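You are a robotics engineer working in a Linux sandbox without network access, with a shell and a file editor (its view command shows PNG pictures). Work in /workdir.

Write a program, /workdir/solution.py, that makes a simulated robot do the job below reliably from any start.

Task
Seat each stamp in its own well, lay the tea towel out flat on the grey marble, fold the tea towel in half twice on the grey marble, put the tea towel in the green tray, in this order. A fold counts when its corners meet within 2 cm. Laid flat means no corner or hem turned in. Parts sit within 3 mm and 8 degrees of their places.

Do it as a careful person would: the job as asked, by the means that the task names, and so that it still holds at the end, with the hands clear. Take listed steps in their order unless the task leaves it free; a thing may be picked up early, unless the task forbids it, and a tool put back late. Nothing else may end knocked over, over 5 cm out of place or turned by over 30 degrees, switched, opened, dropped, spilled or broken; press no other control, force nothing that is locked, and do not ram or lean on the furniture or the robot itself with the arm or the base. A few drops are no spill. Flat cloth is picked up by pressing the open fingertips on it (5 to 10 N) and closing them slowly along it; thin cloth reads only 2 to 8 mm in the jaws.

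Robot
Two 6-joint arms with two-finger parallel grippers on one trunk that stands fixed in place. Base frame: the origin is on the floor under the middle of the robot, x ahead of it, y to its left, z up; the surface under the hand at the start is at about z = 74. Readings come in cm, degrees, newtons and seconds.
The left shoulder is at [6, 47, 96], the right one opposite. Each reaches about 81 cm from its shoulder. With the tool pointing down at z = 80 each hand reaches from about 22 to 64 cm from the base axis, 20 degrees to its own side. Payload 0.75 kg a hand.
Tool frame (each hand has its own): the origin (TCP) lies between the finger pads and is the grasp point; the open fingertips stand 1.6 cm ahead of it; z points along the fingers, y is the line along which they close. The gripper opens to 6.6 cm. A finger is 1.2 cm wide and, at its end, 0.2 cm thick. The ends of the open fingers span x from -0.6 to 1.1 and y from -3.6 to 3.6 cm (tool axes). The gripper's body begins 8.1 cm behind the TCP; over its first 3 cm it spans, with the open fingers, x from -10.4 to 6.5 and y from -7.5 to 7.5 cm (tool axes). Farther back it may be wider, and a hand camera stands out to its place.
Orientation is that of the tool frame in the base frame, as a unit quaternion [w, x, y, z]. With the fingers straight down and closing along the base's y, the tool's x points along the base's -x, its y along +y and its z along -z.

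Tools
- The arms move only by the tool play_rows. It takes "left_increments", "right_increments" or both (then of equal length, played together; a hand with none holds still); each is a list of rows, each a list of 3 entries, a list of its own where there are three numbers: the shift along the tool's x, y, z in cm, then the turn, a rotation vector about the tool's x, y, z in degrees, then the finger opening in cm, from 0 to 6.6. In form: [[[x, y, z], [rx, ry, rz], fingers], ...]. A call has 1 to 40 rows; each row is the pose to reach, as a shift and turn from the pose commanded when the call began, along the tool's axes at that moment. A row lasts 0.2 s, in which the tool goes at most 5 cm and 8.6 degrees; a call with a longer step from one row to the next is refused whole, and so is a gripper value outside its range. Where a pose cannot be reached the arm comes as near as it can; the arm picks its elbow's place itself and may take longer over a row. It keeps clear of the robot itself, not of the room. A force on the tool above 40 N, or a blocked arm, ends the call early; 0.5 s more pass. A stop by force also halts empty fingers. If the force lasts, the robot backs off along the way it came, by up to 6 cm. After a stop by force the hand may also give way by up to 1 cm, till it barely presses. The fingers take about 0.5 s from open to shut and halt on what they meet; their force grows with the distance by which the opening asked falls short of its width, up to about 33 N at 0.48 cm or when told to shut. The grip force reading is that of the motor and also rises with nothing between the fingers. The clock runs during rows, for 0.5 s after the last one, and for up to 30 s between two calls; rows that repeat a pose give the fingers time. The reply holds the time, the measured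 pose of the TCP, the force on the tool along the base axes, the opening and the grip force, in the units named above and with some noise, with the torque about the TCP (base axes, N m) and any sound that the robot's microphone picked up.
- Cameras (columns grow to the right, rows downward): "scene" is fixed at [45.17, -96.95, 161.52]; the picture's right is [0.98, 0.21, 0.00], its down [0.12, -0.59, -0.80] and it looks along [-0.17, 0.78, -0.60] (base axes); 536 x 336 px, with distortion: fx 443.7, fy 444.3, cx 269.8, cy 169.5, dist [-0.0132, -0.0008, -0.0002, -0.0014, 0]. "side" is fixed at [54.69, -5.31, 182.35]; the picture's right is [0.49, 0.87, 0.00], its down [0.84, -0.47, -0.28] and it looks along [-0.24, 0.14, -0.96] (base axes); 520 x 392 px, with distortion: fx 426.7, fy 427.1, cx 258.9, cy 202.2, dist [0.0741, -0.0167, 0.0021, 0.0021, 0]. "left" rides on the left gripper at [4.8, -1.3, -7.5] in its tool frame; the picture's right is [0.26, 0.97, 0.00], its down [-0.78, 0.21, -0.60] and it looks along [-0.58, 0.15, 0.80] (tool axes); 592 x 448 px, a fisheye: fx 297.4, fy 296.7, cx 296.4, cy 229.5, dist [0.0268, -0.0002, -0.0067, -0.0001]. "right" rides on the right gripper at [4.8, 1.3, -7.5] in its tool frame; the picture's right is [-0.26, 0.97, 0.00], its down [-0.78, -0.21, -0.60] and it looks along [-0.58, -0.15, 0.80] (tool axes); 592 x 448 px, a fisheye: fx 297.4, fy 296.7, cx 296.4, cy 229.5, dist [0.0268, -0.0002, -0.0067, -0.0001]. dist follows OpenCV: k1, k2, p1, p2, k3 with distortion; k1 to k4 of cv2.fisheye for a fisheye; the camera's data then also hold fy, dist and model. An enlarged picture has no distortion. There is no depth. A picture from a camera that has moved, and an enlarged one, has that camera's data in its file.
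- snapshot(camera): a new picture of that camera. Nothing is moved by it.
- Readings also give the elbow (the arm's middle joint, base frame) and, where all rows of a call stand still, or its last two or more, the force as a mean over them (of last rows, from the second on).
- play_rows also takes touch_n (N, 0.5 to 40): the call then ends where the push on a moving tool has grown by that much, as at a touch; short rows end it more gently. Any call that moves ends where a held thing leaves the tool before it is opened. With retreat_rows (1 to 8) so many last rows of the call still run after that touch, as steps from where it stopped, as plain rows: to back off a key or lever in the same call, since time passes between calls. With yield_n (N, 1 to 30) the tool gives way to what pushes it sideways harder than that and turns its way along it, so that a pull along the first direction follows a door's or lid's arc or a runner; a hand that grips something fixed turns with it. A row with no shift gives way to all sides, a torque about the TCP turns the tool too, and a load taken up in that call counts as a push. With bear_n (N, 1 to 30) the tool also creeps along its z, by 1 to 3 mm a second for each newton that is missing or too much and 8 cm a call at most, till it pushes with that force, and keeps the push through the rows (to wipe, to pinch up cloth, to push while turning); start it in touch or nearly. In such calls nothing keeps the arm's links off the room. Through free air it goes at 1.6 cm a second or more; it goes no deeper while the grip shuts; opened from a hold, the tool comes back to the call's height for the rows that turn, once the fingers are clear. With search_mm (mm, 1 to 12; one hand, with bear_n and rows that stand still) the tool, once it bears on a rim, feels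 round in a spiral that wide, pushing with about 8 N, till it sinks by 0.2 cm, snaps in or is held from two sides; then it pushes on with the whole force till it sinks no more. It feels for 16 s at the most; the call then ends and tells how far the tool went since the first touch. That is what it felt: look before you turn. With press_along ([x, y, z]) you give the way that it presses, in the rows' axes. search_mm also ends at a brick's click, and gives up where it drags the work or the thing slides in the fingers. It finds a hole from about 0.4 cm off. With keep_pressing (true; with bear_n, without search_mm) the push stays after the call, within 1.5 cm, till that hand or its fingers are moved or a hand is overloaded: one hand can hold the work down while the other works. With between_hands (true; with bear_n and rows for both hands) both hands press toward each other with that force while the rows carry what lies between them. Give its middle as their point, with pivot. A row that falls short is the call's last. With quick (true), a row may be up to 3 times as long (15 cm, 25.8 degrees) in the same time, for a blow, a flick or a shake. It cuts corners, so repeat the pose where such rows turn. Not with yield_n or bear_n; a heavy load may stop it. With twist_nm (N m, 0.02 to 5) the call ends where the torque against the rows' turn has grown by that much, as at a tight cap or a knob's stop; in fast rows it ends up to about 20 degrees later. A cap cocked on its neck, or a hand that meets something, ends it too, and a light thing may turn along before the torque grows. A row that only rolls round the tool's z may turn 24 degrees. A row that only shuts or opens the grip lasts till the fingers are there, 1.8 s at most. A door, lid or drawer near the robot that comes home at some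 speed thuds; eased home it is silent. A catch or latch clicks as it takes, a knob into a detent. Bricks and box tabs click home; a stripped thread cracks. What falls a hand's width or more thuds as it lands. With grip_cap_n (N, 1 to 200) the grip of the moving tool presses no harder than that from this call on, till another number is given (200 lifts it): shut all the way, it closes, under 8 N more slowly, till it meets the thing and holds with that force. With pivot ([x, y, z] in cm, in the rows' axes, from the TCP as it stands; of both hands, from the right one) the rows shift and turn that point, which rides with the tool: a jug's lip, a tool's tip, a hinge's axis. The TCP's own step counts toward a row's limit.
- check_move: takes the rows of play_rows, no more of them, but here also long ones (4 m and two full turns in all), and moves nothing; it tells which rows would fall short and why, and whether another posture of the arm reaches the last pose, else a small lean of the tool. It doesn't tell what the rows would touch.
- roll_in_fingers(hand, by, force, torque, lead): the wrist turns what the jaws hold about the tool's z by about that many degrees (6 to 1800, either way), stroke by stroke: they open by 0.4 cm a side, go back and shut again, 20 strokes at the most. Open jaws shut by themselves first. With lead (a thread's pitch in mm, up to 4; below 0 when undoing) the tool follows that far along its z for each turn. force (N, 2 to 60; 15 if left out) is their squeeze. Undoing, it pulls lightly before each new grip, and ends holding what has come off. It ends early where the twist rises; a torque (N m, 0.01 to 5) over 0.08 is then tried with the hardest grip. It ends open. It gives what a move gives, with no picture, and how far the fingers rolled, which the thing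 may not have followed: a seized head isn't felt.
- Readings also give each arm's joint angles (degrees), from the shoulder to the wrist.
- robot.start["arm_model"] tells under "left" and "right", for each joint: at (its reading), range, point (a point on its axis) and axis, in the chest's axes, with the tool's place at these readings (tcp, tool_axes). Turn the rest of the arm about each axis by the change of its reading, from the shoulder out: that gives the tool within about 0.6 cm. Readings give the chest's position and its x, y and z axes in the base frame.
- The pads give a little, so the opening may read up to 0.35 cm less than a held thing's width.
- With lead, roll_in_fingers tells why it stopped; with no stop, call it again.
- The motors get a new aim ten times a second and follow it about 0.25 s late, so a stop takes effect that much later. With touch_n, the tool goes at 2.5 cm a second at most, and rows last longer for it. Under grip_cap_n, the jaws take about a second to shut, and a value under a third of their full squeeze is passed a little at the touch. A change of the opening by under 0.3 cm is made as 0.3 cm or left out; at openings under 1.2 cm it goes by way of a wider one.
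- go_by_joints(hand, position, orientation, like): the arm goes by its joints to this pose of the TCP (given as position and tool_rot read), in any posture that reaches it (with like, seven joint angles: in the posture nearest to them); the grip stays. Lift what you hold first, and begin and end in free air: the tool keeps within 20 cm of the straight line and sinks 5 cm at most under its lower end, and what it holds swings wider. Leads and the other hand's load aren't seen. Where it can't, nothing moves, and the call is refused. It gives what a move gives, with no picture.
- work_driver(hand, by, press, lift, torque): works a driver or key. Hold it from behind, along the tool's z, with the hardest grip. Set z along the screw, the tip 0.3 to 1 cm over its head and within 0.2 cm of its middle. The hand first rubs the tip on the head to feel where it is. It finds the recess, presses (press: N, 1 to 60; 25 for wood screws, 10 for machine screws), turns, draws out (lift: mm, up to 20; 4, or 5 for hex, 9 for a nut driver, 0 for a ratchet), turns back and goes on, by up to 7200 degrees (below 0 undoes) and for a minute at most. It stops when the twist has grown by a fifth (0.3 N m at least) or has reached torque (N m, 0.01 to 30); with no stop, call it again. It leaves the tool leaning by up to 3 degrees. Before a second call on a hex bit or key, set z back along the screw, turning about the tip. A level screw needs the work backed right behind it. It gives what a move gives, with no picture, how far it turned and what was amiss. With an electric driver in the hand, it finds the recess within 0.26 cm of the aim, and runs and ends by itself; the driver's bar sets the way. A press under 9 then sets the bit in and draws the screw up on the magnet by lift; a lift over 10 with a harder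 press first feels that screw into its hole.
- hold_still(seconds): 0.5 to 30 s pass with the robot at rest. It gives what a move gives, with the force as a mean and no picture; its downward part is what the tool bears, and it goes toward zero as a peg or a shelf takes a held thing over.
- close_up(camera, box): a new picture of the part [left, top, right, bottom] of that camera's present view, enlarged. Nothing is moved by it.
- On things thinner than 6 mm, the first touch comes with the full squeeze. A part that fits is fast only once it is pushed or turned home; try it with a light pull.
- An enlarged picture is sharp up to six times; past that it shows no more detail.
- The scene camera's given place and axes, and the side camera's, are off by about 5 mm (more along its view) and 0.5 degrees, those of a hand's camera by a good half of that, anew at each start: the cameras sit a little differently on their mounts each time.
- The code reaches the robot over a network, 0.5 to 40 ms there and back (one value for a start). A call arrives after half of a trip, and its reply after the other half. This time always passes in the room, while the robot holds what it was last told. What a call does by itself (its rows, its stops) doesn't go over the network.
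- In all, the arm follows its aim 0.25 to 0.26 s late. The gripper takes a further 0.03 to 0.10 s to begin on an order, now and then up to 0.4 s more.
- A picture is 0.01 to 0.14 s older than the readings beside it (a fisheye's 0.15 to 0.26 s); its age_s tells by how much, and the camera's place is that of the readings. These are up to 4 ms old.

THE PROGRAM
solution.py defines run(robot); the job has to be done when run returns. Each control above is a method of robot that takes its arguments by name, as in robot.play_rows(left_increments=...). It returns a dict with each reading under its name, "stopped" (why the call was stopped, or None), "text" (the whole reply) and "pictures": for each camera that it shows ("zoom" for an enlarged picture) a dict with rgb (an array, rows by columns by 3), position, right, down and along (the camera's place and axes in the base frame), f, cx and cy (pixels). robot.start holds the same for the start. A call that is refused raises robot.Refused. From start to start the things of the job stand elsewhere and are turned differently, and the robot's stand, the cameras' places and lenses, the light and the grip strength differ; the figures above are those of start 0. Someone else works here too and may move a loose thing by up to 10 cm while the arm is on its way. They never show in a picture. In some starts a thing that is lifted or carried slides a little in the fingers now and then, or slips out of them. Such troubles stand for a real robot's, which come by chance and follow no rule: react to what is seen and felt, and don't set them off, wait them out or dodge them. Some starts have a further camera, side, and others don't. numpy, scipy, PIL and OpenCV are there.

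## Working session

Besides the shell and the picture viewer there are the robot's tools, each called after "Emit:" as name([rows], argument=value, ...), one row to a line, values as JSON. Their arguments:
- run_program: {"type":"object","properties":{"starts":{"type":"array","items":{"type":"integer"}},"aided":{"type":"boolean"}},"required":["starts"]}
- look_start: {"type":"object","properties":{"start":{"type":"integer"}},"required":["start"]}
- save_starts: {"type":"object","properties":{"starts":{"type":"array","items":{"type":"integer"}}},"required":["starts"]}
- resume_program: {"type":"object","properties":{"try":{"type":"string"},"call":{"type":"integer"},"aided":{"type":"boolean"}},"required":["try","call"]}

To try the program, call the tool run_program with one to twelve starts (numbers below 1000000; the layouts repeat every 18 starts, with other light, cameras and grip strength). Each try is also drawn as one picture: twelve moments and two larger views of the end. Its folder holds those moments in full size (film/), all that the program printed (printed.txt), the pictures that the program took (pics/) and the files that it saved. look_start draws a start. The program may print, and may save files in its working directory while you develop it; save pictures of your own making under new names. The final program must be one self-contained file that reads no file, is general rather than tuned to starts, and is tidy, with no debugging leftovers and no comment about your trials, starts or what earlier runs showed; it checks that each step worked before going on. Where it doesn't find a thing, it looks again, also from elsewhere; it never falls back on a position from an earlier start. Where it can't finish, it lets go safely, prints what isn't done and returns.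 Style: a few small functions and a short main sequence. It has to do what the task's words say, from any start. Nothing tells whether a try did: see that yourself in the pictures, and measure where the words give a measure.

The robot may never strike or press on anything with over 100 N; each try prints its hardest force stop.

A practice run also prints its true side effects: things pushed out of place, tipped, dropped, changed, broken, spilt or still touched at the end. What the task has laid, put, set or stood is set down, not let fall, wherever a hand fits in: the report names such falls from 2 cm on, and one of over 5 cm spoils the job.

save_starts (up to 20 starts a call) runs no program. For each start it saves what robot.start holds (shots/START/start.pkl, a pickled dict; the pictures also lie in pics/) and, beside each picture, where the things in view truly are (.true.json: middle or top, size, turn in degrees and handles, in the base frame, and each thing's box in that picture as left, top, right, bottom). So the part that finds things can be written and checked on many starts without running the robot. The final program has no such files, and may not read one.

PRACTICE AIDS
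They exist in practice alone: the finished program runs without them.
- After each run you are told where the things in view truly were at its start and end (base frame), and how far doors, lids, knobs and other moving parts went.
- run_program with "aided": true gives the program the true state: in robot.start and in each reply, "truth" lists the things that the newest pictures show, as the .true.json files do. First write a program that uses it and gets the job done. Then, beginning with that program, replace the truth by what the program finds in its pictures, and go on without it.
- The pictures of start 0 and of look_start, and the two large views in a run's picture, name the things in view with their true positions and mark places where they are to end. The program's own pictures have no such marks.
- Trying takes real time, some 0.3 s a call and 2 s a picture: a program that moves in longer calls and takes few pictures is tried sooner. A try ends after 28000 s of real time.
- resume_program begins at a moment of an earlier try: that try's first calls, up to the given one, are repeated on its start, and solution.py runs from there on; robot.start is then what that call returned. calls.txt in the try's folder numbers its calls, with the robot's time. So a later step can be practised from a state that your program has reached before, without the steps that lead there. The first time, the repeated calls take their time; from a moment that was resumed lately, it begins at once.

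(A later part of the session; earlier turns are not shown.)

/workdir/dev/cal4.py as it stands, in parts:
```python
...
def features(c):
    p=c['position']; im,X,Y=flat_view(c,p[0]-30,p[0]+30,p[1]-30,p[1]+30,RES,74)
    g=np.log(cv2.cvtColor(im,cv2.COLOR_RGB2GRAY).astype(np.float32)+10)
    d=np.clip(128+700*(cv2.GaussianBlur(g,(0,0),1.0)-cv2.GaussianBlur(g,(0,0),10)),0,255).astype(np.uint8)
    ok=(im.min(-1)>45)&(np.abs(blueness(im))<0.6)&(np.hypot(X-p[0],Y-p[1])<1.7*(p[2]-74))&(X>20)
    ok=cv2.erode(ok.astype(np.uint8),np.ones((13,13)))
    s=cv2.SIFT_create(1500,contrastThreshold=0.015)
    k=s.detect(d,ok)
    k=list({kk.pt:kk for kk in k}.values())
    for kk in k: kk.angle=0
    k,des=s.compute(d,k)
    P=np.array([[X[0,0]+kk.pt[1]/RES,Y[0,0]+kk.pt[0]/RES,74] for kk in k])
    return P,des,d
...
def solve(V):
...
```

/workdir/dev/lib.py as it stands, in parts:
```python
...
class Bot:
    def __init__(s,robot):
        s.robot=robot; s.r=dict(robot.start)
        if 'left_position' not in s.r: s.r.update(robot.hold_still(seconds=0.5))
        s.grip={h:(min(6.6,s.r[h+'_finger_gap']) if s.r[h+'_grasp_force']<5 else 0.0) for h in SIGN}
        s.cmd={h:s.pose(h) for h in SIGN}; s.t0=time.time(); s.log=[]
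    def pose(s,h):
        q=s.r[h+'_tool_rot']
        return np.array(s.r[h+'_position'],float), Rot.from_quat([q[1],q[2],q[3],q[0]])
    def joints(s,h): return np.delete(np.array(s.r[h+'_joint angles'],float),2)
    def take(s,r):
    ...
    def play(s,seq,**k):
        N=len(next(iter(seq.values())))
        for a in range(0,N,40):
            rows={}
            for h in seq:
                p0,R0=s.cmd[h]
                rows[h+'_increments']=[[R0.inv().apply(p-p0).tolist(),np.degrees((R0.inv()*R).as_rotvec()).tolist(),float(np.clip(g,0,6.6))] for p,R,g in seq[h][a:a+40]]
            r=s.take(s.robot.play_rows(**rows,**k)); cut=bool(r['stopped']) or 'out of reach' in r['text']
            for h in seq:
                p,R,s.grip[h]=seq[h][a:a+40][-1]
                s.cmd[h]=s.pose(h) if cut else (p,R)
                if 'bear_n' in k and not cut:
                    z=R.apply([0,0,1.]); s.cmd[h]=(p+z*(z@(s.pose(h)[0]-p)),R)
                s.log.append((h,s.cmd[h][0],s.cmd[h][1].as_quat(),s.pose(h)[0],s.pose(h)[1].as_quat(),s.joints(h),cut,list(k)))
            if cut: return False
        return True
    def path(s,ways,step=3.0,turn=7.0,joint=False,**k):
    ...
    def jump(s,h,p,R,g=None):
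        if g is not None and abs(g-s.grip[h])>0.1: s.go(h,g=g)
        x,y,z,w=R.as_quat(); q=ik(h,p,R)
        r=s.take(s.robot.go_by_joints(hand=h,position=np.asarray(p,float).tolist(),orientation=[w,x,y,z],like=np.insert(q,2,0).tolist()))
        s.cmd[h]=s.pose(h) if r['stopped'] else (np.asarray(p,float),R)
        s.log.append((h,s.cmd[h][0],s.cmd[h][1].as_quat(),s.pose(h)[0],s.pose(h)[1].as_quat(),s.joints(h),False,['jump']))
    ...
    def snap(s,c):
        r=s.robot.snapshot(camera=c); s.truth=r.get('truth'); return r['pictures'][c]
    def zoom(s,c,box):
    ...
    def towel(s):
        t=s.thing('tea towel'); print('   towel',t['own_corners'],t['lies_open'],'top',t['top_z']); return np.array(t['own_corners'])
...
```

```bash
mkdir -p /workdir/dev/src; cd /workdir/dev; cat > src/a_core.py <<'E'
"""Seat the biscuit stamps, then spread, fold and put away the tea towel.

Lengths are in cm, angles in degrees, and places in the robot's base frame.
"""
import itertools

import cv2
import numpy as np
from scipy import ndimage
from scipy.optimize import least_squares, minimize
from scipy.spatial.transform import Rotation as Rot

TABLE = 74.0
HANDS = ("left", "right")
OTHER = {"left": "right", "right": "left"}
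SIGN = {"left": -1, "right": 1}
SHOULDER = {"left": np.array([6.0, 47, 96]), "right": np.array([6.0, -47, 96])}
UPPER_ARM, FOREARM, HAND, CRANK = 30.58, 30.0, 19.97, 11.25
LIMITS = np.array([[-175, 175], [-104, 70], [CRANK + 12, 178], [-175, 175], [-105, 126], [-175, 175]])
FINGERTIP = 1.65
OPEN = 6.6


class Trouble(Exception):
    """A step did not work out."""


# ---------------------------------------------------------------- geometry

def vec(*values):
    return np.array(values, float)


def unit(v):
    return np.asarray(v, float) / max(np.linalg.norm(v), 1e-9)


def norm(v):
    return np.linalg.norm(v, axis=-1)


def wrap(angle, period=360):
    return (angle + period / 2) % period - period / 2


def bearing(v):
    return np.degrees(np.arctan2(v[1], v[0]))


def way(angle):
    return vec(np.cos(np.radians(angle)), np.sin(np.radians(angle)))


def at(point, z):
    return vec(point[0], point[1], z)


def rz(angle):
    return Rot.from_rotvec([0, 0, np.radians(angle)])


def ry(angle):
    return Rot.from_rotvec([0, np.radians(angle), 0])


def tool(yaw, lean=0, toward=None):
    """Fingers down with the camera looking along yaw, then tipped by lean to point toward a bearing."""
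    toward = yaw if toward is None else toward
    return rz(toward) * ry(-lean) * rz(yaw - toward) * ry(180)


def heading(hand, point):
    return bearing(np.asarray(point)[:2] - SHOULDER[hand][:2])


def forward(hand, q):
    """Pose of the tool for six joint angles."""
    s = SIGN[hand]
    base = rz(s * q[0])
    fore = base * ry(q[1] + q[2])
    turn = fore * rz(s * q[3]) * ry(q[4]) * rz(s * q[5])
    elbow = SHOULDER[hand] + (base * ry(q[1] + CRANK)).apply([0, 0, UPPER_ARM])
    return elbow + fore.apply([0, 0, FOREARM]) + turn.apply([0, 0, HAND]), turn


def inverse(hand, point, turn, near=None):
    """Joint angles for a pose of the tool, with the wrist as near to a given posture as it can be."""
    s = SIGN[hand]
    wrist = point - turn.apply([0, 0, HAND]) - SHOULDER[hand]
    span, swing = norm(wrist), bearing(wrist)
    tip = np.degrees(np.arctan2(norm(wrist[:2]), wrist[2]))
    inner, outer = (np.degrees(np.arccos(np.clip((a * a + span * span - b * b) / (2 * a * span), -1, 1)))
                    for a, b in ((UPPER_ARM, FOREARM), (FOREARM, UPPER_ARM)))
    rest = (rz(swing) * ry(tip + outer)).inv() * turn
    along = rest.apply([0, 0, 1])
    roll, bend = bearing(along), np.degrees(np.arccos(np.clip(along[2], -1, 1)))
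    postures = []
    for r, b in ((roll, bend), (wrap(roll + 180), -bend)):
        spin = bearing(((rz(r) * ry(b)).inv() * rest).apply([1, 0, 0]))
        postures.append(vec(s * swing, tip - inner - CRANK, inner + outer + CRANK, s * r, b, s * spin))
    return min(postures, key=lambda q: abs(q[3]) if near is None else np.abs(q - near)[3:].sum())


def room(hand, point, turn):
    """How many degrees the tightest joint has left at this pose."""
    q = inverse(hand, point, turn)
    return min((q - LIMITS[:, 0]).min(), (LIMITS[:, 1] - q).min())


def upright(hand, point, yaw=None, least=0):
    """The most upright turn of the tool with which the hand reaches the point."""
    toward = heading(hand, point)
    turns = [tool(toward if yaw is None else yaw, lean, toward) for lean in np.arange(least, 120, 2)]
    return next((turn for turn in turns if room(hand, point, turn) >= 5), turns[0])


def droop(q, sense):
    """How far short of their commands friction and weight leave joints that last moved in this sense."""
    levers = np.sin(np.radians([q[1] + CRANK, q[1] + q[2], q[1] + q[2] + q[4]]))
    rising = vec(-0.16, 0.7 * levers[0] - 0.2, -0.15, -0.06, -0.15, -0.22)
    falling = vec(0.16, 0.25 + levers @ [1.65, 1.2, 0.3], 0.75, 0.06, 0.3, 0.22)
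    return (rising + falling + sense * (rising - falling)) / 2


# ---------------------------------------------------------------- the robot

class Arms:
    """The robot, driven by the true poses of its tools rather than by the motors' readings."""

    def __init__(self, robot):
        self.robot, self.read = robot, dict(robot.start)
        self.error = {h: np.zeros(12) for h in HANDS}
        self.grip = {h: OPEN for h in HANDS}
        self.sense = {h: np.zeros(6) for h in HANDS}
        self.sent, self.aim, self.trim = {}, {}, {}
        for hand in HANDS:
            self.forget_aim(hand)

    def motor_pose(self, hand):
        w, x, y, z = self.read[hand + "_tool_rot"]
        return vec(*self.read[hand + "_position"]), Rot.from_quat([x, y, z, w])

    def motor_joints(self, hand):
        return inverse(hand, *self.motor_pose(hand), np.delete(self.read[hand + "_joint angles"], 2))

    def joints(self, hand):
        return self.motor_joints(hand) + self.error[hand][:6]

    def pose(self, hand):
        return forward(hand, self.joints(hand))

    def goal(self, hand):
        return forward(hand, self.aim[hand])

    def gap(self, hand):
        return self.read[hand + "_finger_gap"]

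    def forget_aim(self, hand):
        """The robot has dropped its command for the place where the hand now is."""
        self.sent[hand], self.aim[hand] = self.motor_joints(hand), self.joints(hand)
        self.trim[hand] = np.zeros(6)

    def call(self, control, **arguments):
        reply = getattr(self.robot, control)(**arguments)
        self.read.update(reply)
        return reply

    def wait(self, seconds=0.5):
        self.call("hold_still", seconds=seconds)

    def command(self, hand, q, before):
        """Motor angles that bring the joints from before to q."""
        change = q - before
        self.sense[hand] = np.where(np.abs(change) > 0.02, np.sign(change), self.sense[hand])
        return q + self.trim[hand] - self.error[hand][:6] - droop(q, self.sense[hand])

    def send(self, rows, **options):
        """Play rows of motor angles and opening. False if the robot stopped early."""
        table = {h: np.vstack([np.r_[self.sent[h], self.grip[h]], rows[h]]) for h in rows}
        parts = 1
        for hand, t in table.items():
            poses = [forward(hand, q) for q in t]
            parts = np.maximum(parts, [max(norm(b[0] - a[0]) / 4.4, np.degrees((a[1].inv() * b[1]).magnitude()) / 7.6)
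                                       for a, b in zip(poses, poses[1:])])
        ticks = np.r_[0, np.cumsum(np.ceil(parts))]
        for first in np.arange(0, ticks[-1], 40):
            now = np.arange(first + 1, min(first + 40, ticks[-1]) + 1)
            increments = {}
            for hand, t in table.items():
                origin, axes = forward(hand, self.sent[hand])
                increments[hand + "_increments"] = played = []
                for row in np.transpose([np.interp(now, ticks, column) for column in t.T]):
                    point, turn = forward(hand, row)
                    played.append([axes.inv().apply(point - origin).tolist(),
                                   np.degrees((axes.inv() * turn).as_rotvec()).tolist(), float(np.clip(row[6], 0, OPEN))])
                self.sent[hand], self.grip[hand] = row[:6], row[6]
            reply = self.call("play_rows", **increments, **options)
            cut = bool(reply["stopped"]) or "out of reach" in reply["text"]
            if cut or "bear_n" in options:
                for hand in rows:
                    self.forget_aim(hand)
            if cut:
                return False
        return True

    def follow(self, paths, step=2.5, **options):
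        """Take the hands together along straight lines through (point, turn, opening); None keeps a value."""
        last = {h: (*self.goal(h), self.grip[h]) for h in paths}
        rows = {h: [] for h in paths}
        for stage in zip(*paths.values()):
            ends = {h: [old if new is None else new for new, old in zip(stop, last[h])] for h, stop in zip(paths, stage)}
            swings = {h: (last[h][1].inv() * ends[h][1]).as_rotvec() for h in paths}
            count = int(np.ceil(max(max(norm(ends[h][0] - last[h][0]) / step, np.degrees(norm(swings[h])) / 7, 0.5)
                                    for h in paths)))
            for hand, share in itertools.product(paths, np.arange(1, count + 1) / count):
                (p0, turn, g0), (p1, _, g1) = last[hand], ends[hand]
                q = inverse(hand, p0 + share * (p1 - p0), turn * Rot.from_rotvec(share * swings[hand]), self.aim[hand])
                rows[hand].append(np.r_[self.command(hand, q, self.aim[hand]), g0 + share * (g1 - g0)])
                self.aim[hand] = q
            last = ends
        return self.send(rows, **options)

    def move(self, hand, point=None, turn=None, grip=None, **options):
        return self.follow({hand: [(point, turn, grip)]}, **options)

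    def shift(self, hand, by, **options):
        return self.move(hand, self.goal(hand)[0] + by, **options)

    def fingers(self, hand, *openings, **options):
        return self.send({hand: [np.r_[self.sent[hand], g] for g in openings]}, **options)

    def jump(self, hand, point, turn):
        """Go through free air by the joints, which also changes the arm's posture where needed."""
        q = inverse(hand, point, turn)
        self.trim[hand] = np.zeros(6)
        motors = self.command(hand, q, self.joints(hand))
        position, axes = forward(hand, motors)
        reply = self.call("go_by_joints", hand=hand, position=position.tolist(),
                          orientation=np.roll(axes.as_quat(), 1).tolist(), like=np.insert(motors, 2, 0).tolist())
        self.sent[hand], self.aim[hand] = motors, q
        if reply["stopped"]:
            self.forget_aim(hand)
        return not reply["stopped"]

    def settle(self, hand, within=0.06, tries=4):
        """Trim the command until the hand has really come to where it was sent."""
        point, turn = self.goal(hand)
        for _ in range(tries):
            there, turned = self.pose(hand)
            if norm((there - point) * [1, 1, 0.4]) < within and (turned.inv() * turn).magnitude() < within / 6:
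                return
            now = self.joints(hand)
            miss = np.clip(self.aim[hand] - now, -4, 4)
            miss[np.abs(miss) < vec(0.03, 0.1, 0.05, 0.1, 0.1, 0.2)] = 0
            self.trim[hand] += miss
            motors = self.command(hand, self.aim[hand], self.aim[hand] - miss)
            if not self.send({hand: [np.r_[motors, self.grip[hand]]] * 2}):
                return

    def park(self, hand):
        point = vec(26, -58 * SIGN[hand], 104)
        self.jump(hand, point, upright(hand, point))

    def look(self, hand, around=None):
        """A picture from a hand's camera, with its true place; enlarged to the given points, if any."""
        if around is None:
            picture = self.robot.snapshot(camera=hand)["pictures"][hand]
        else:
            spots = project(self.camera(hand), around)
            size = vec(*self.robot.start["pictures"][hand]["rgb"].shape[1::-1])
            box = np.r_[np.clip(spots.min(0), 0, size - 40), np.clip(spots.max(0), 40, size)]
            picture = self.robot.close_up(camera=hand, box=box.tolist())["pictures"]["zoom"]
        return corrected(picture, hand, self.motor_joints(hand), self.error[hand])

    def camera(self, hand):
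        """Where the hand's camera now is, without taking a picture."""
        first = Arms(self.robot).motor_pose(hand)
        picture = carried(self.robot.start["pictures"][hand], first, self.motor_pose(hand))
        return corrected(picture, hand, self.motor_joints(hand), self.error[hand])


# ---------------------------------------------------------------- cameras

def carried(camera, old, new):
    """The camera after the frame that it rides on has gone from one pose to another."""
    turn = new[1] * old[1].inv()
    axes = {name: turn.apply(vec(*camera[name])) for name in ("right", "down", "along")}
    return dict(camera, position=new[0] + turn.apply(camera["position"] - old[0]), **axes)


def corrected(camera, hand, q, error):
    """A hand camera's true place, given the errors of the six joints and of its mount."""
    point, turn = forward(hand, q + error[:6])
    true = point + turn.apply(error[6:9]), turn * Rot.from_rotvec(np.radians(error[9:]))
    return carried(camera, forward(hand, q), true)


def project(camera, points):
    """Pixels at which points show."""
    offset = np.asarray(points, float) - camera["position"]
    x, y, z = (offset @ camera[name] for name in ("right", "down", "along"))
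    k = camera.get("dist")
    if camera.get("model") == "fisheye":
        r = np.hypot(x, y) + 1e-9
        t = np.minimum(np.arctan2(r, z), 1.4)
        bent = t * np.polyval([*k[::-1], 1], t * t) / r
        u, v = x * bent, y * bent
    else:
        u, v = x / np.maximum(z, 1e-3), y / np.maximum(z, 1e-3)
        if k is not None:
            r2 = np.minimum(u * u + v * v, 1)
            g = np.polyval([k[4], k[1], k[0], 1], r2)
            u, v = u * g + 2 * k[2] * u * v + k[3] * (r2 + 2 * u * u), v * g + k[2] * (r2 + 2 * v * v) + 2 * k[3] * u * v
    return np.stack([camera["f"] * u + camera["cx"], camera.get("fy", camera["f"]) * v + camera["cy"]], -1)


def grid(low, high, z, scale):
    """Points of a level plane: rows run along x and columns along y, scale to the cm."""
    x, y = np.meshgrid(np.arange(low[0], high[0], 1 / scale), np.arange(low[1], high[1], 1 / scale), indexing="ij")
    return np.dstack([x, y, np.full_like(x, z)])


def redraw(camera, points):
    """The colours that the picture shows at a grid of points; black outside of it."""
    spots = project(camera, points).astype(np.float32)
    return cv2.remap(np.asarray(camera["rgb"]), spots[..., 0], spots[..., 1], cv2.INTER_LINEAR)


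def blueness(rgb):
    return np.log((rgb[..., 2] + 8.0) / (rgb[..., 0] + 8.0))


# ---------------------------------------------------------------- calibration

CALIBRATION_VIEWS = [(32, 4, 93, 0, 0), (42, 10, 94, 85, 0), (50, 5, 96, 0, 30),
                     (44, 9, 90, -85, 10), (36, 12, 101, 40, 0), (46, 0, 92, -40, 20)]


def table_marks(picture):
    """Distinct spots in the grain of the worktop: their places and their looks."""
    centre = picture["position"]
    points = grid(centre - 30, centre + 30, TABLE, 8)
    rgb = redraw(picture, points)
    grey = np.log(rgb.mean(2, dtype=np.float32) + 10)
    grain = np.uint8(np.clip(128 + 700 * (cv2.GaussianBlur(grey, (0, 0), 1) - cv2.GaussianBlur(grey, (0, 0), 10)), 0, 255))
    plain = (rgb.min(2) > 40) & (np.abs(blueness(rgb)) < 0.7) & (norm((points - centre)[..., :2]) < 1.7 * (centre[2] - TABLE))
    sift = cv2.SIFT_create(1500, contrastThreshold=0.015)
    found = sift.detect(grain, cv2.erode(np.uint8(plain), np.ones((13, 13))))
    marks, looks = sift.compute(grain, [cv2.KeyPoint(*spot, size, 0, 0, octave)
                                        for spot, size, octave in {(m.pt, m.size, m.octave) for m in found}])
    return points[0, 0] + np.reshape([[m.pt[1] / 8, m.pt[0] / 8, 0] for m in marks], (-1, 3)), looks


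def same_marks(first, second):
    """Places of the marks that two pictures share."""
    (here, a), (there, b) = first, second
    if min(len(here), len(there)) < 5:
        return here[:0], there[:0]
    unlike = (a * a).sum(1)[:, None] + (b * b).sum(1) - 2 * a @ b.T
    unlike[norm(here[:, None] - there) > 7] = 1e9
    best, two = unlike.argmin(1), np.partition(unlike, 1, axis=1)
    sure = (two[:, 0] < 0.55 * two[:, 1]) & (two[:, 1] < 1e9) & (unlike.argmin(0)[best] == np.arange(len(best)))
    return here[sure], there[best[sure]]


def fit_errors(views):
    """Joint and mount errors of both arms that make all views agree, and how many marks then do."""
    pairs = [(i, j, *same_marks(views[i][3], views[j][3])) for i, j in itertools.combinations(range(len(views)), 2)]
    spread = np.tile([1.5, 1, 1, 4, 2, 4] + [0.3] * 6, 2)

    def misses(errors):
        seen = [(picture, corrected(picture, hand, q, errors.reshape(2, 12)[HANDS.index(hand)])) for hand, q, picture, _ in views]
        turns = [np.linalg.solve(*([c["right"], c["down"], c["along"]] for c in pair)) for pair in seen]

        def on_table(i, marks):
            rays, eye = (marks - seen[i][0]["position"]) @ turns[i], seen[i][1]["position"]
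            return eye[:2] + rays[:, :2] * (TABLE - eye[2]) / rays[:, 2:]
        return np.vstack([on_table(i, a) - on_table(j, b) for i, j, a, b in pairs])

    errors = np.zeros(24)
    for tolerance in (3, 1.5, 0.7, 0.3, 0.15, 0.1, 0.1):
        trust = 1 / np.sqrt(1 + (norm(misses(errors)) / tolerance) ** 2)[:, None]
        errors = least_squares(lambda e: np.r_[(trust * misses(e)).ravel(), 0.3 * e / spread], errors, max_nfev=3).x
    return errors.reshape(2, 12), int((norm(misses(errors)) < 0.25).sum())


def calibrate(arms):
    """Learn how the tools truly stand, from views of the worktop in varied postures."""
    views = []
    arms.park("right")
    for extra in (0, 8):
        for hand in HANDS:
            for x, y, z, spin, lean in CALIBRATION_VIEWS:
                point = vec(x, -SIGN[hand] * (y + extra) + 8, z + extra / 2)
                arms.jump(hand, point, upright(hand, point, heading(hand, point) + spin, lean))
                arms.wait()
                picture = arms.look(hand)
                views.append((hand, arms.motor_joints(hand), picture, table_marks(picture)))
            arms.park(hand)
        errors, agreeing = fit_errors(views)
        if agreeing > 300:
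            arms.error = dict(zip(HANDS, errors))
            for hand in HANDS:
                arms.aim[hand] = arms.joints(hand)
            return [corrected(picture, hand, q, arms.error[hand]) for hand, q, picture, _ in views]
    raise Trouble("the hand cameras could not be calibrated")
E
cat > build.py <<'E'
import glob
open('/workdir/dev/main.py','w').write('\n\n'.join(open(f).read() for f in sorted(glob.glob('/workdir/dev/src/*.py'))))
E
cat > dbg.py <<'E'
"""dev helpers: logging arms, state save/restore for resume"""
import sys,time,pickle,os,glob
sys.path.insert(0,'/workdir/dev')
import main
from main import *
np.set_printoptions(precision=2,suppress=True,linewidth=200)
T0=time.time()
_call=Arms.call
def call(self,control,**k):
    r=_call(self,control,**k)
    extra=[l for l in r['text'].split('\n') if l and not l.startswith(('time','left_','right_','chest','left joints','right joints','stops so'))]
    if extra: print('   note:',r['time'],control,extra)
    return r
Arms.call=call
def show(a,tag,*hs):
    print(f"[{a.read['time']:.1f}s/{time.time()-T0:.0f}s] {tag}",*[f"{h} at {a.pose(h)[0]} off {a.pose(h)[0]-a.goal(h)[0]} F{a.read[h+'_force']} gap {a.gap(h)} q{a.joints(h).round().astype(int)}" for h in hs])
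def thing(src,name):
    for t in (src.read if isinstance(src,Arms) else src).get('truth') or []:
        if t['name']==name: return t
def keep(name,obj): pickle.dump(obj,open(name+'.pkl','wb'))
def load(run,name): return pickle.load(open(glob.glob(f'/workdir/runs/{run}*/{name}.pkl')[0],'rb'))
E
python3 build.py
cat > /workdir/solution.py <<'E'
import sys; sys.path.insert(0,'/workdir/dev')
from dbg import *
_fit=main.fit_errors
def fit(v):
    t=time.time(); r=_fit(v); print('fit',r[1],time.time()-t,'\n',r[0]); return r
main.fit_errors=fit
def run(robot):
    a=Arms(robot); T={t['name']:t for t in robot.start['truth']}
    V=calibrate(a); show(a,'cal',*HANDS)
    yh=T['stamp holder']['centre'][1]; h='right'; P={}
    for n,(p,sp) in enumerate([((36,yh,98),0),((48,yh,98),0),((42,yh-6,98),60)]):
        p=vec(*p); a.jump(h,p,upright(h,p,heading(h,p)+sp)); a.wait(); show(a,'survey',h); P['s%d'%n]=a.look(h)
    box=lambda c,r,z0,z1: [[c[0]+i*r[0],c[1]+j*r[1],z] for i in(-1,1) for j in(-1,1) for z in(z0,z1)]
    for n,dy in enumerate((-5,5)):
        p=vec(52,yh+dy,90); a.jump(h,p,upright(h,p,0)); a.wait(); show(a,'holder',h); P['h%d'%n]=a.look(h,box((50.8,yh+dy),(6,6),75,76.7))
    for name,t in T.items():
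        if 'biscuit' not in name: continue
        c=vec(*t['centre']); p=at(c,85); a.move(h,p,upright(h,p)); show(a,'over',h)
        for i in range(3): a.settle(h,tries=1); show(a,'  settle',h)
        P[name]=a.look(h,box(c,(3,3),75,79.4))
    keep('data',(V,P,T,a.error))
E
```

```text
(no output)
```

Emit:
run_program(starts=[1,3,8], aided=true)

```text
start 1: the program ran to its end; ended at 89 s after 89 calls; force stops 0; side effects: none; picture: runs/017_start1/film.png
truly, at the start (base frame, cm): round biscuit stamp middle [28.3, -16.9, 77.2], turned 33.0 degrees; square biscuit stamp middle [36.5, -2.5, 77.2], turned -56.0 degrees; six-sided biscuit stamp middle [35.4, -11.0, 77.2], turned 71.0 degrees; oval biscuit stamp middle [40.9, -20.3, 77.2], turned -6.0 degrees; three-sided biscuit stamp middle [35.0, -19.0, 77.2], turned -125.0 degrees; diamond biscuit stamp middle [27.3, -4.8, 77.2], turned 128.0 degrees; oblong biscuit stamp middle [40.7, -11.5, 77.2], turned -80.0 degrees; tea towel middle [39.9, 30.8, 75.8], its own corners [[41.3, 16.2, 74.1], [45.8, 30.3, 74.1], [33.0, 41.7, 74.1], [35.0, 32.3, 75.6]], 21% lying open; grey marble top [41.0, 25.0, 74.0], turned -90.0 degrees; towel tray top [39.2, 56.6, 74.4], turned -83.0 degrees; drying board middle [40.5, -11.5, 74.5], turned -90.0 degrees; stamp holder middle [50.8, -11.5, 75.8], turned -90.0 degrees; skinning box front clip middle [37.0, -25.1, 74.6], turned to 0.0 degrees (shut 0.0, open 90.0); skinning box lid middle [37.0, -32.5, 75.7], turned -180.0 degrees; skinning box right clip middle [26.7, -32.5, 74.6], turned to 0.0 degrees (shut 0.0, open 90.0); skinning box left clip middle [47.3, -32.5, 74.6], turned to 0.0 degrees (shut 0.0, open 90.0)
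truly, at the end (base frame, cm): round biscuit stamp middle [28.3, -16.9, 77.2], turned 33.0 degrees; square biscuit stamp middle [36.5, -2.5, 77.2], turned -56.0 degrees; six-sided biscuit stamp middle [35.4, -11.0, 77.2], turned 71.0 degrees; oval biscuit stamp middle [40.9, -20.3, 77.2], turned -6.0 degrees; three-sided biscuit stamp middle [35.0, -19.0, 77.2], turned -125.0 degrees; diamond biscuit stamp middle [27.3, -4.8, 77.2], turned 128.0 degrees; oblong biscuit stamp middle [40.7, -11.5, 77.2], turned -80.0 degrees; tea towel middle [39.9, 30.8, 75.8], its own corners [[41.3, 16.2, 74.1], [45.8, 30.3, 74.1], [33.0, 41.7, 74.1], [35.0, 32.3, 75.6]], 21% lying open; grey marble top [41.0, 25.0, 74.0], turned -90.0 degrees; towel tray top [39.2, 56.6, 74.4], turned -83.0 degrees; drying board middle [40.5, -11.5, 74.5], turned -90.0 degrees; stamp holder middle [50.8, -11.5, 75.8], turned -90.0 degrees; skinning box front clip middle [37.0, -25.1, 74.6], turned to 0.0 degrees (shut 0.0, open 90.0); skinning box lid middle [37.0, -32.5, 75.7], turned -180.0 degrees; skinning box left clip middle [47.3, -32.5, 74.6], turned to 0.0 degrees (shut 0.0, open 90.0); skinning box right clip middle [26.7, -32.5, 74.6], turned to 0.0 degrees (shut 0.0, open 90.0)
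truly, parts that move: skinning box front clip turns from 0 (shut) to 90 (open) degrees: 0 at the start, 0 to 0 on the way, 0 at the end; skinning box right clip turns from 0 (shut) to 90 (open) degrees: 0 at the start, 0 to 0 on the way, 0 at the end; skinning box left clip turns from 0 (shut) to 90 (open) degrees: 0 at the start, 0 to 0 on the way, 0 at the end; skinning box back clip turns from 0 (shut) to 90 (open) degrees: 0 at the start, 0 to 0 on the way, 0 at the end
 0]
[69.2s/110s] over right at [ 35.4  -10.89  84.8 ] off [ 0.    0.11 -0.2 ] F[9.2, 12.8, -3.2] gap 6.6 q[51 30 88  0 62  0]
[70.1s/111s]   settle right at [ 35.43 -11.08  85.1 ] off [ 0.03 -0.08  0.1 ] F[8.7, 12.6, -3.1] gap 6.6 q[51 29 89  0 62  0]
[71.0s/112s]   settle right at [ 35.48 -10.89  85.23] off [0.08 0.11 0.23] F[-9.2, -11.8, -0.2] gap 6.6 q[51 30 88  0 62  0]
[71.9s/112s]   settle right at [ 35.28 -11.18  84.68] off [-0.12 -0.18 -0.32] F[2.5, 4.4, 4.5] gap 6.6 q[51 30 89  0 61  0]
[73.4s/116s] over right at [ 40.6  -20.36  84.67] off [-0.3  -0.06 -0.33] F[11.1, 9.6, -3.6] gap 6.6 q[38 26 96  0 59  0]
[74.3s/117s]   settle right at [ 41.1  -20.32  85.18] off [ 0.2  -0.02  0.18] F[-1.0, 0.0, -6.6] gap 6.6 q[37 25 96  0 59  0]
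[75.2s/118s]   settle right at [ 40.99 -20.13  85.21] off [0.09 0.17 0.21] F[-6.3, -5.2, 2.4] gap 6.6 q[37 25 95  0 59  0]
[76.1s/119s]   settle right at [ 40.87 -20.43  84.87] off [-0.03 -0.13 -0.13] F[0.0, 0.2, 3.6] gap 6.6 q[37 26 96  0 59  0]
[77.2s/121s] over right at [ 34.98 -19.27  84.55] off [-0.02 -0.27 -0.45] F[9.4, 9.5, -3.7] gap 6.6 q[ 44  20 105   0  55   0]
[78.1s/123s]   settle right at [ 34.9  -18.91  85.07] off [-0.1   0.09  0.07] F[3.1, 2.0, -6.4] gap 6.6 q[ 44  19 106   0  54   0]
[79.0s/124s]   settle right at [ 35.04 -18.91  85.2 ] off [0.04 0.09 0.2 ] F[-9.4, -8.2, 0.7] gap 6.6 q[ 44  20 105   0  56   0]
[79.9s/125s]   settle right at [ 34.86 -19.11  84.8 ] off [-0.14 -0.11 -0.2 ] F[1.5, 2.6, 4.9] gap 6.6 q[ 44  20 106   0  55   0]
[81.9s/129s] over right at [27.27 -4.87 85.34] off [-0.03 -0.07  0.34] F[-5.3, -11.6, 0.9] gap 6.6 q[63 30 86  0 63  0]
[82.8s/130s]   settle right at [27.24 -4.85 85.  ] off [-0.06 -0.05 -0.  ] F[-3.5, -9.3, 2.5] gap 6.6 q[63 31 86  0 63 -1]
[83.7s/132s]   settle right at [27.38 -4.71 84.89] off [ 0.08  0.09 -0.11] F[-4.0, -8.5, 2.1] gap 6.6 q[63 31 86  0 63  0]
[84.6s/133s]   settle right at [27.25 -4.94 84.86] off [-0.05 -0.14 -0.14] F[7.5, 12.5, -3.8] gap 6.6 q[63 31 86  0 63  0]
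[86.5s/136s] over right at [ 40.69 -11.58  84.99] off [-0.01 -0.08 -0.01] F[-10.3, -10.0, 0.9] gap 6.6 q[46 35 78  0 67  1]
[87.4s/137s]   settle right at [ 40.56 -11.63  84.55] off [-0.14 -0.13 -0.45] F[3.2, 4.5, 3.9] gap 6.6 q[46 36 79  0 66  0]
[88.3s/138s]   settle right at [ 40.85 -11.41  85.16] off [0.15 0.09 0.16] F[0.8, -0.3, -7.6] gap 6.6 q[46 35 78  0 67  0]
[89.2s/140s]   settle right at [ 40.6  -11.61  85.  ] off [-0.1  -0.11  0.  ] F[12.1, 13.4, -2.7] gap 6.6 q[46 35 79  0 66  0]

start 3: the program ran to its end; ended at 89 s after 84 calls; force stops 0; side effects: none; picture: runs/017_start3/film.png
truly, at the start (base frame, cm): round biscuit stamp middle [28.0, -28.7, 77.2], turned -90.0 degrees; square biscuit stamp middle [34.3, -12.0, 77.2], turned 57.0 degrees; six-sided biscuit stamp middle [28.0, -21.5, 77.2], turned -75.0 degrees; oval biscuit stamp middle [34.5, -21.5, 77.2], turned -40.0 degrees; three-sided biscuit stamp middle [40.1, -30.8, 77.2], turned -94.0 degrees; diamond biscuit stamp middle [28.0, -14.3, 77.2], turned -120.0 degrees; oblong biscuit stamp middle [39.5, -20.4, 77.2], turned -88.0 degrees; tea towel middle [39.1, 15.1, 76.0], its own corners [[41.6, 1.1, 74.1], [45.0, 14.7, 74.1], [32.0, 25.9, 74.1], [31.2, 15.6, 74.1]], 21% lying open; grey marble top [41.0, 15.0, 74.0], turned -90.0 degrees; towel tray top [39.0, 49.5, 74.4], turned -90.0 degrees; drying board middle [40.5, -21.5, 74.5], turned -90.0 degrees; stamp holder middle [50.8, -21.5, 75.8], turned -90.0 degrees; skinning box front clip middle [37.0, -35.1, 74.6], turned to 0.0 degrees (shut 0.0, open 90.0); skinning box lid middle [37.0, -42.5, 75.7], turned -180.0 degrees; skinning box left clip middle [47.3, -42.5, 74.6], turned to 0.0 degrees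 (shut 0.0, open 90.0); skinning box right clip middle [26.7, -42.5, 74.6], turned to 0.0 degrees (shut 0.0, open 90.0)
truly, at the end (base frame, cm): round biscuit stamp middle [28.0, -28.7, 77.2], turned -90.0 degrees; square biscuit stamp middle [34.3, -12.0, 77.2], turned 57.0 degrees; six-sided biscuit stamp middle [28.0, -21.5, 77.2], turned -75.0 degrees; oval biscuit stamp middle [34.5, -21.5, 77.2], turned -40.0 degrees; three-sided biscuit stamp middle [40.1, -30.8, 77.2], turned -94.0 degrees; diamond biscuit stamp middle [28.0, -14.3, 77.2], turned -120.0 degrees; oblong biscuit stamp middle [39.5, -20.4, 77.2], turned -88.0 degrees; tea towel middle [39.1, 15.1, 76.0], its own corners [[41.6, 1.1, 74.1], [45.0, 14.7, 74.1], [32.0, 25.9, 74.1], [31.2, 15.6, 74.1]], 21% lying open; grey marble top [41.0, 15.0, 74.0], turned -90.0 degrees; towel tray top [39.0, 49.5, 74.4], turned -90.0 degrees; drying board middle [40.5, -21.5, 74.5], turned -90.0 degrees; stamp holder middle [50.8, -21.5, 75.8], turned -90.0 degrees; skinning box front clip middle [37.0, -35.1, 74.6], turned to 0.0 degrees (shut 0.0, open 90.0); skinning box lid middle [37.0, -42.5, 75.7], turned -180.0 degrees; skinning box left clip middle [47.3, -42.5, 74.6], turned to 0.0 degrees (shut 0.0, open 90.0); skinning box right clip middle [26.7, -42.5, 74.6], turned to 0.0 degrees (shut 0.0, open 90.0)
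truly, parts that move: skinning box front clip turns from 0 (shut) to 90 (open) degrees: 0 at the start, 0 to 0 on the way, 0 at the end; skinning box left clip turns from 0 (shut) to 90 (open) degrees: 0 at the start, 0 to 0 on the way, 0 at the end; skinning box right clip turns from 0 (shut) to 90 (open) degrees: 0 at the start, 0 to 0 on the way, 0 at the end; skinning box back clip turns from 0 (shut) to 90 (open) degrees: 0 at the start, 0 to 0 on the way, 0 at the end
q[ 49  10 121   0  49   0]
[70.3s/108s]   settle right at [ 27.91 -21.65  84.98] off [-0.09 -0.15 -0.02] F[7.2, 8.5, -3.3] gap 6.61 q[ 49   9 121   0  49   0]
[71.2s/109s]   settle right at [ 28.14 -21.44  85.06] off [0.14 0.06 0.06] F[-6.9, -7.2, 0.9] gap 6.61 q[ 49  10 121   0  49   0]
[72.2s/110s]   settle right at [ 27.9  -21.55  84.89] off [-0.1  -0.05 -0.11] F[2.7, 0.2, 5.6] gap 6.61 q[ 49  10 121   0  49   0]
[73.4s/113s] over right at [ 34.31 -21.51  84.94] off [-0.19 -0.01 -0.06] F[-7.5, -5.9, 0.2] gap 6.61 q[ 42  17 111   0  53   0]
[74.3s/115s]   settle right at [ 34.5  -21.49  84.98] off [ 0.    0.01 -0.02] F[-7.5, -6.8, 0.6] gap 6.61 q[ 42  17 110   0  53   0]
[74.3s/115s]   settle right at [ 34.5  -21.49  84.98] off [ 0.    0.01 -0.02] F[-7.5, -6.8, 0.6] gap 6.61 q[ 42  17 110   0  53   0]
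[74.3s/115s]   settle right at [ 34.5  -21.49  84.98] off [ 0.    0.01 -0.02] F[-7.5, -6.8, 0.6] gap 6.61 q[ 42  17 110   0  53   0]
[75.9s/117s] over right at [ 40.13 -30.86  85.  ] off [ 0.03 -0.06 -0.  ] F[-10.0, -3.6, 0.0] gap 6.61 q[ 25  16 111   0  53   0]
[76.8s/118s]   settle right at [ 40.13 -30.93  84.89] off [ 0.03 -0.13 -0.11] F[10.5, 4.7, -2.7] gap 6.61 q[ 25  16 112   0  52   0]
[77.8s/119s]   settle right at [ 40.13 -30.59  85.24] off [0.03 0.21 0.24] F[-1.5, -1.2, -6.0] gap 6.61 q[ 26  16 111   0  53   0]
[78.7s/120s]   settle right at [ 40.02 -30.88  84.88] off [-0.08 -0.08 -0.12] F[1.6, 1.3, 5.0] gap 6.61 q[ 25  16 112   0  52   0]
[81.1s/125s] over right at [ 28.02 -14.3   84.82] off [ 0.02  0.   -0.18] F[-5.7, -9.3, 0.4] gap 6.61 q[ 56  19 108   0  54   0]
[82.1s/126s]   settle right at [ 27.97 -14.12  85.17] off [-0.03  0.18  0.17] F[3.6, 4.5, -6.2] gap 6.61 q[ 56  18 108   0  54   0]
[83.0s/127s]   settle right at [ 28.04 -14.4   84.88] off [ 0.04 -0.1  -0.12] F[-5.0, -7.2, 2.7] gap 6.61 q[ 56  19 108   0  54   0]
[84.0s/128s]   settle right at [ 28.   -14.25  85.03] off [0.   0.05 0.03] F[1.9, 2.5, -5.7] gap 6.61 q[ 56  18 108   0  54   0]
[85.8s/132s] over right at [ 39.34 -20.45  85.12] off [-0.16 -0.05  0.12] F[-9.0, -7.5, 0.1] gap 6.61 q[38 23 99  0 58  0]
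[86.7s/133s]   settle right at [ 39.67 -20.34  84.99] off [ 0.17  0.06 -0.01] F[-9.4, -7.3, 2.4] gap 6.61 q[38 24 99  0 57  0]
[87.6s/134s]   settle right at [ 39.48 -20.4   84.79] off [-0.02  0.   -0.21] F[10.3, 7.0, -4.7] gap 6.61 q[38 24 99  0 57  0]
[88.6s/135s]   settle right at [ 39.48 -20.39  85.09] off [-0.02  0.01  0.09] F[0.4, -1.1, -7.0] gap 6.61 q[38 24 99  0 58  0]

start 8: the program ran to its end; ended at 83 s after 81 calls; force stops 0; side effects: none; picture: runs/017_start8/film.png
truly, at the start (base frame, cm): round biscuit stamp middle [28.0, -38.7, 77.2], turned -90.0 degrees; square biscuit stamp middle [34.5, -24.3, 77.2], turned -65.0 degrees; six-sided biscuit stamp middle [28.0, -31.5, 77.2], turned -75.0 degrees; oval biscuit stamp middle [34.5, -31.5, 77.2], turned -40.0 degrees; three-sided biscuit stamp middle [35.0, -39.1, 77.2], turned -125.0 degrees; diamond biscuit stamp middle [28.0, -24.3, 77.2], turned -120.0 degrees; oblong biscuit stamp middle [40.7, -27.4, 77.2], turned 66.0 degrees; tea towel middle [36.1, 6.6, 76.0], its own corners [[38.2, -7.8, 74.1], [41.7, 5.4, 74.1], [28.4, 16.1, 74.1], [32.7, 9.0, 77.0]], 21% lying open; grey marble top [41.0, 5.0, 74.0], turned -90.0 degrees; towel tray top [40.8, 36.4, 74.4], turned -88.0 degrees; stamp holder middle [50.8, -31.5, 75.8], turned -90.0 degrees; drying board middle [40.5, -31.5, 74.5], turned -90.0 degrees; skinning box front clip middle [37.0, -45.1, 74.6], turned to 0.0 degrees (shut 0.0, open 90.0); skinning box left clip middle [47.3, -52.5, 74.6], turned to 0.0 degrees (shut 0.0, open 90.0); skinning box lid middle [37.0, -52.5, 75.7], turned -180.0 degrees; skinning box back clip middle [37.0, -59.9, 74.6], turned to 0.0 degrees (shut 0.0, open 90.0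)
truly, at the end (base frame, cm): round biscuit stamp middle [28.0, -38.7, 77.2], turned -90.0 degrees; square biscuit stamp middle [34.5, -24.3, 77.2], turned -65.0 degrees; six-sided biscuit stamp middle [28.0, -31.5, 77.2], turned -75.0 degrees; oval biscuit stamp middle [34.5, -31.5, 77.2], turned -40.0 degrees; three-sided biscuit stamp middle [35.0, -39.1, 77.2], turned -125.0 degrees; diamond biscuit stamp middle [28.0, -24.3, 77.2], turned -120.0 degrees; oblong biscuit stamp middle [40.7, -27.4, 77.2], turned 66.0 degrees; tea towel middle [36.1, 6.6, 76.0], its own corners [[38.2, -7.8, 74.1], [41.7, 5.4, 74.1], [28.4, 16.1, 74.1], [32.7, 9.0, 77.0]], 21% lying open; grey marble top [41.0, 5.0, 74.0], turned -90.0 degrees; towel tray top [40.8, 36.4, 74.4], turned -88.0 degrees; drying board middle [40.5, -31.5, 74.5], turned -90.0 degrees; stamp holder middle [50.8, -31.5, 75.8], turned -90.0 degrees; skinning box front clip middle [37.0, -45.1, 74.6], turned to 0.0 degrees (shut 0.0, open 90.0); skinning box lid middle [37.0, -52.5, 75.7], turned -180.0 degrees; skinning box left clip middle [47.3, -52.5, 74.6], turned to 0.0 degrees (shut 0.0, open 90.0); skinning box right clip middle [26.7, -52.5, 74.6], turned to 0.0 degrees (shut 0.0, open 90.0)
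truly, parts that move: skinning box front clip turns from 0 (shut) to 90 (open) degrees: 0 at the start, 0 to 0 on the way, 0 at the end; skinning box left clip turns from 0 (shut) to 90 (open) degrees: 0 at the start, 0 to 0 on the way, 0 at the end; skinning box back clip turns from 0 (shut) to 90 (open) degrees: 0 at the start, 0 to 0 on the way, 0 at the end; skinning box right clip turns from 0 (shut) to 90 (open) degrees: 0 at the start, 0 to 0 on the way, 0 at the end
  settle right at [ 27.91 -31.59  85.04] off [-0.09 -0.09  0.04] F[7.6, 3.8, -6.1] gap 6.59 q[ 35  -1 136   0  45   0]
[69.3s/107s]   settle right at [ 28.07 -31.41  85.1 ] off [0.07 0.09 0.1 ] F[-7.5, -5.0, -0.3] gap 6.59 q[ 35  -1 135   0  45   0]
[70.3s/108s]   settle right at [ 28.04 -31.57  85.01] off [ 0.04 -0.07  0.01] F[1.5, 2.2, 6.2] gap 6.59 q[ 35  -1 135   0  45   0]
[71.4s/110s] over right at [ 34.44 -31.6   85.12] off [-0.06 -0.1   0.12] F[-9.4, -4.3, 0.1] gap 6.59 q[ 28   7 124   1  48  -1]
[72.4s/112s]   settle right at [ 34.6  -31.47  85.02] off [0.1  0.03 0.02] F[-9.4, -6.7, 0.0] gap 6.59 q[ 29   8 123   0  49   0]
[73.3s/112s]   settle right at [ 34.44 -31.54  84.8 ] off [-0.06 -0.04 -0.2 ] F[11.6, 5.7, -4.7] gap 6.59 q[ 29   8 124   0  48   0]
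[74.2s/113s]   settle right at [ 34.46 -31.48  85.01] off [-0.04  0.02  0.01] F[-1.4, -0.2, -10.1] gap 6.59 q[ 29   8 123   0  49   0]
[75.7s/116s] over right at [ 34.99 -39.05  85.03] off [-0.01  0.05  0.03] F[12.1, 4.5, -4.9] gap 6.59 q[ 15   4 129   0  47   0]
[75.7s/116s]   settle right at [ 34.99 -39.05  85.03] off [-0.01  0.05  0.03] F[12.1, 4.5, -4.9] gap 6.59 q[ 15   4 129   0  47   0]
[75.7s/116s]   settle right at [ 34.99 -39.05  85.03] off [-0.01  0.05  0.03] F[12.1, 4.5, -4.9] gap 6.59 q[ 15   4 129   0  47   0]
[75.7s/116s]   settle right at [ 34.99 -39.05  85.03] off [-0.01  0.05  0.03] F[12.1, 4.5, -4.9] gap 6.59 q[ 15   4 129   0  47   0]
[77.7s/119s] over right at [ 27.96 -24.32  85.16] off [-0.04 -0.02  0.16] F[-7.0, -7.6, 0.0] gap 6.59 q[ 46   6 126   0  48   0]
[78.6s/121s]   settle right at [ 28.04 -24.19  85.  ] off [ 0.04  0.11 -0.  ] F[-4.6, -6.9, 3.0] gap 6.59 q[ 46   7 125   0  48   0]
[79.6s/122s]   settle right at [ 27.92 -24.34  84.87] off [-0.08 -0.04 -0.13] F[7.6, 8.6, -3.3] gap 6.59 q[ 46   7 126   0  48   0]
[80.6s/123s]   settle right at [ 28.04 -24.38  84.98] off [ 0.04 -0.08 -0.02] F[-1.5, -0.2, -9.8] gap 6.59 q[ 46   7 126   0  48   0]
[82.5s/128s] over right at [ 40.73 -27.41  85.11] off [ 0.03 -0.01  0.11] F[-12.3, -6.4, -0.3] gap 6.59 q[ 30  19 107   0  54   0]
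[82.5s/128s]   settle right at [ 40.73 -27.41  85.11] off [ 0.03 -0.01  0.11] F[-12.3, -6.4, -0.3] gap 6.59 q[ 30  19 107   0  54   0]
[82.5s/128s]   settle right at [ 40.73 -27.41  85.11] off [ 0.03 -0.01  0.11] F[-12.3, -6.4, -0.3] gap 6.59 q[ 30  19 107   0  54   0]
[82.5s/128s]   settle right at [ 40.73 -27.41  85.11] off [ 0.03 -0.01  0.11] F[-12.3, -6.4, -0.3] gap 6.59 q[ 30  19 107   0  54   0]
```

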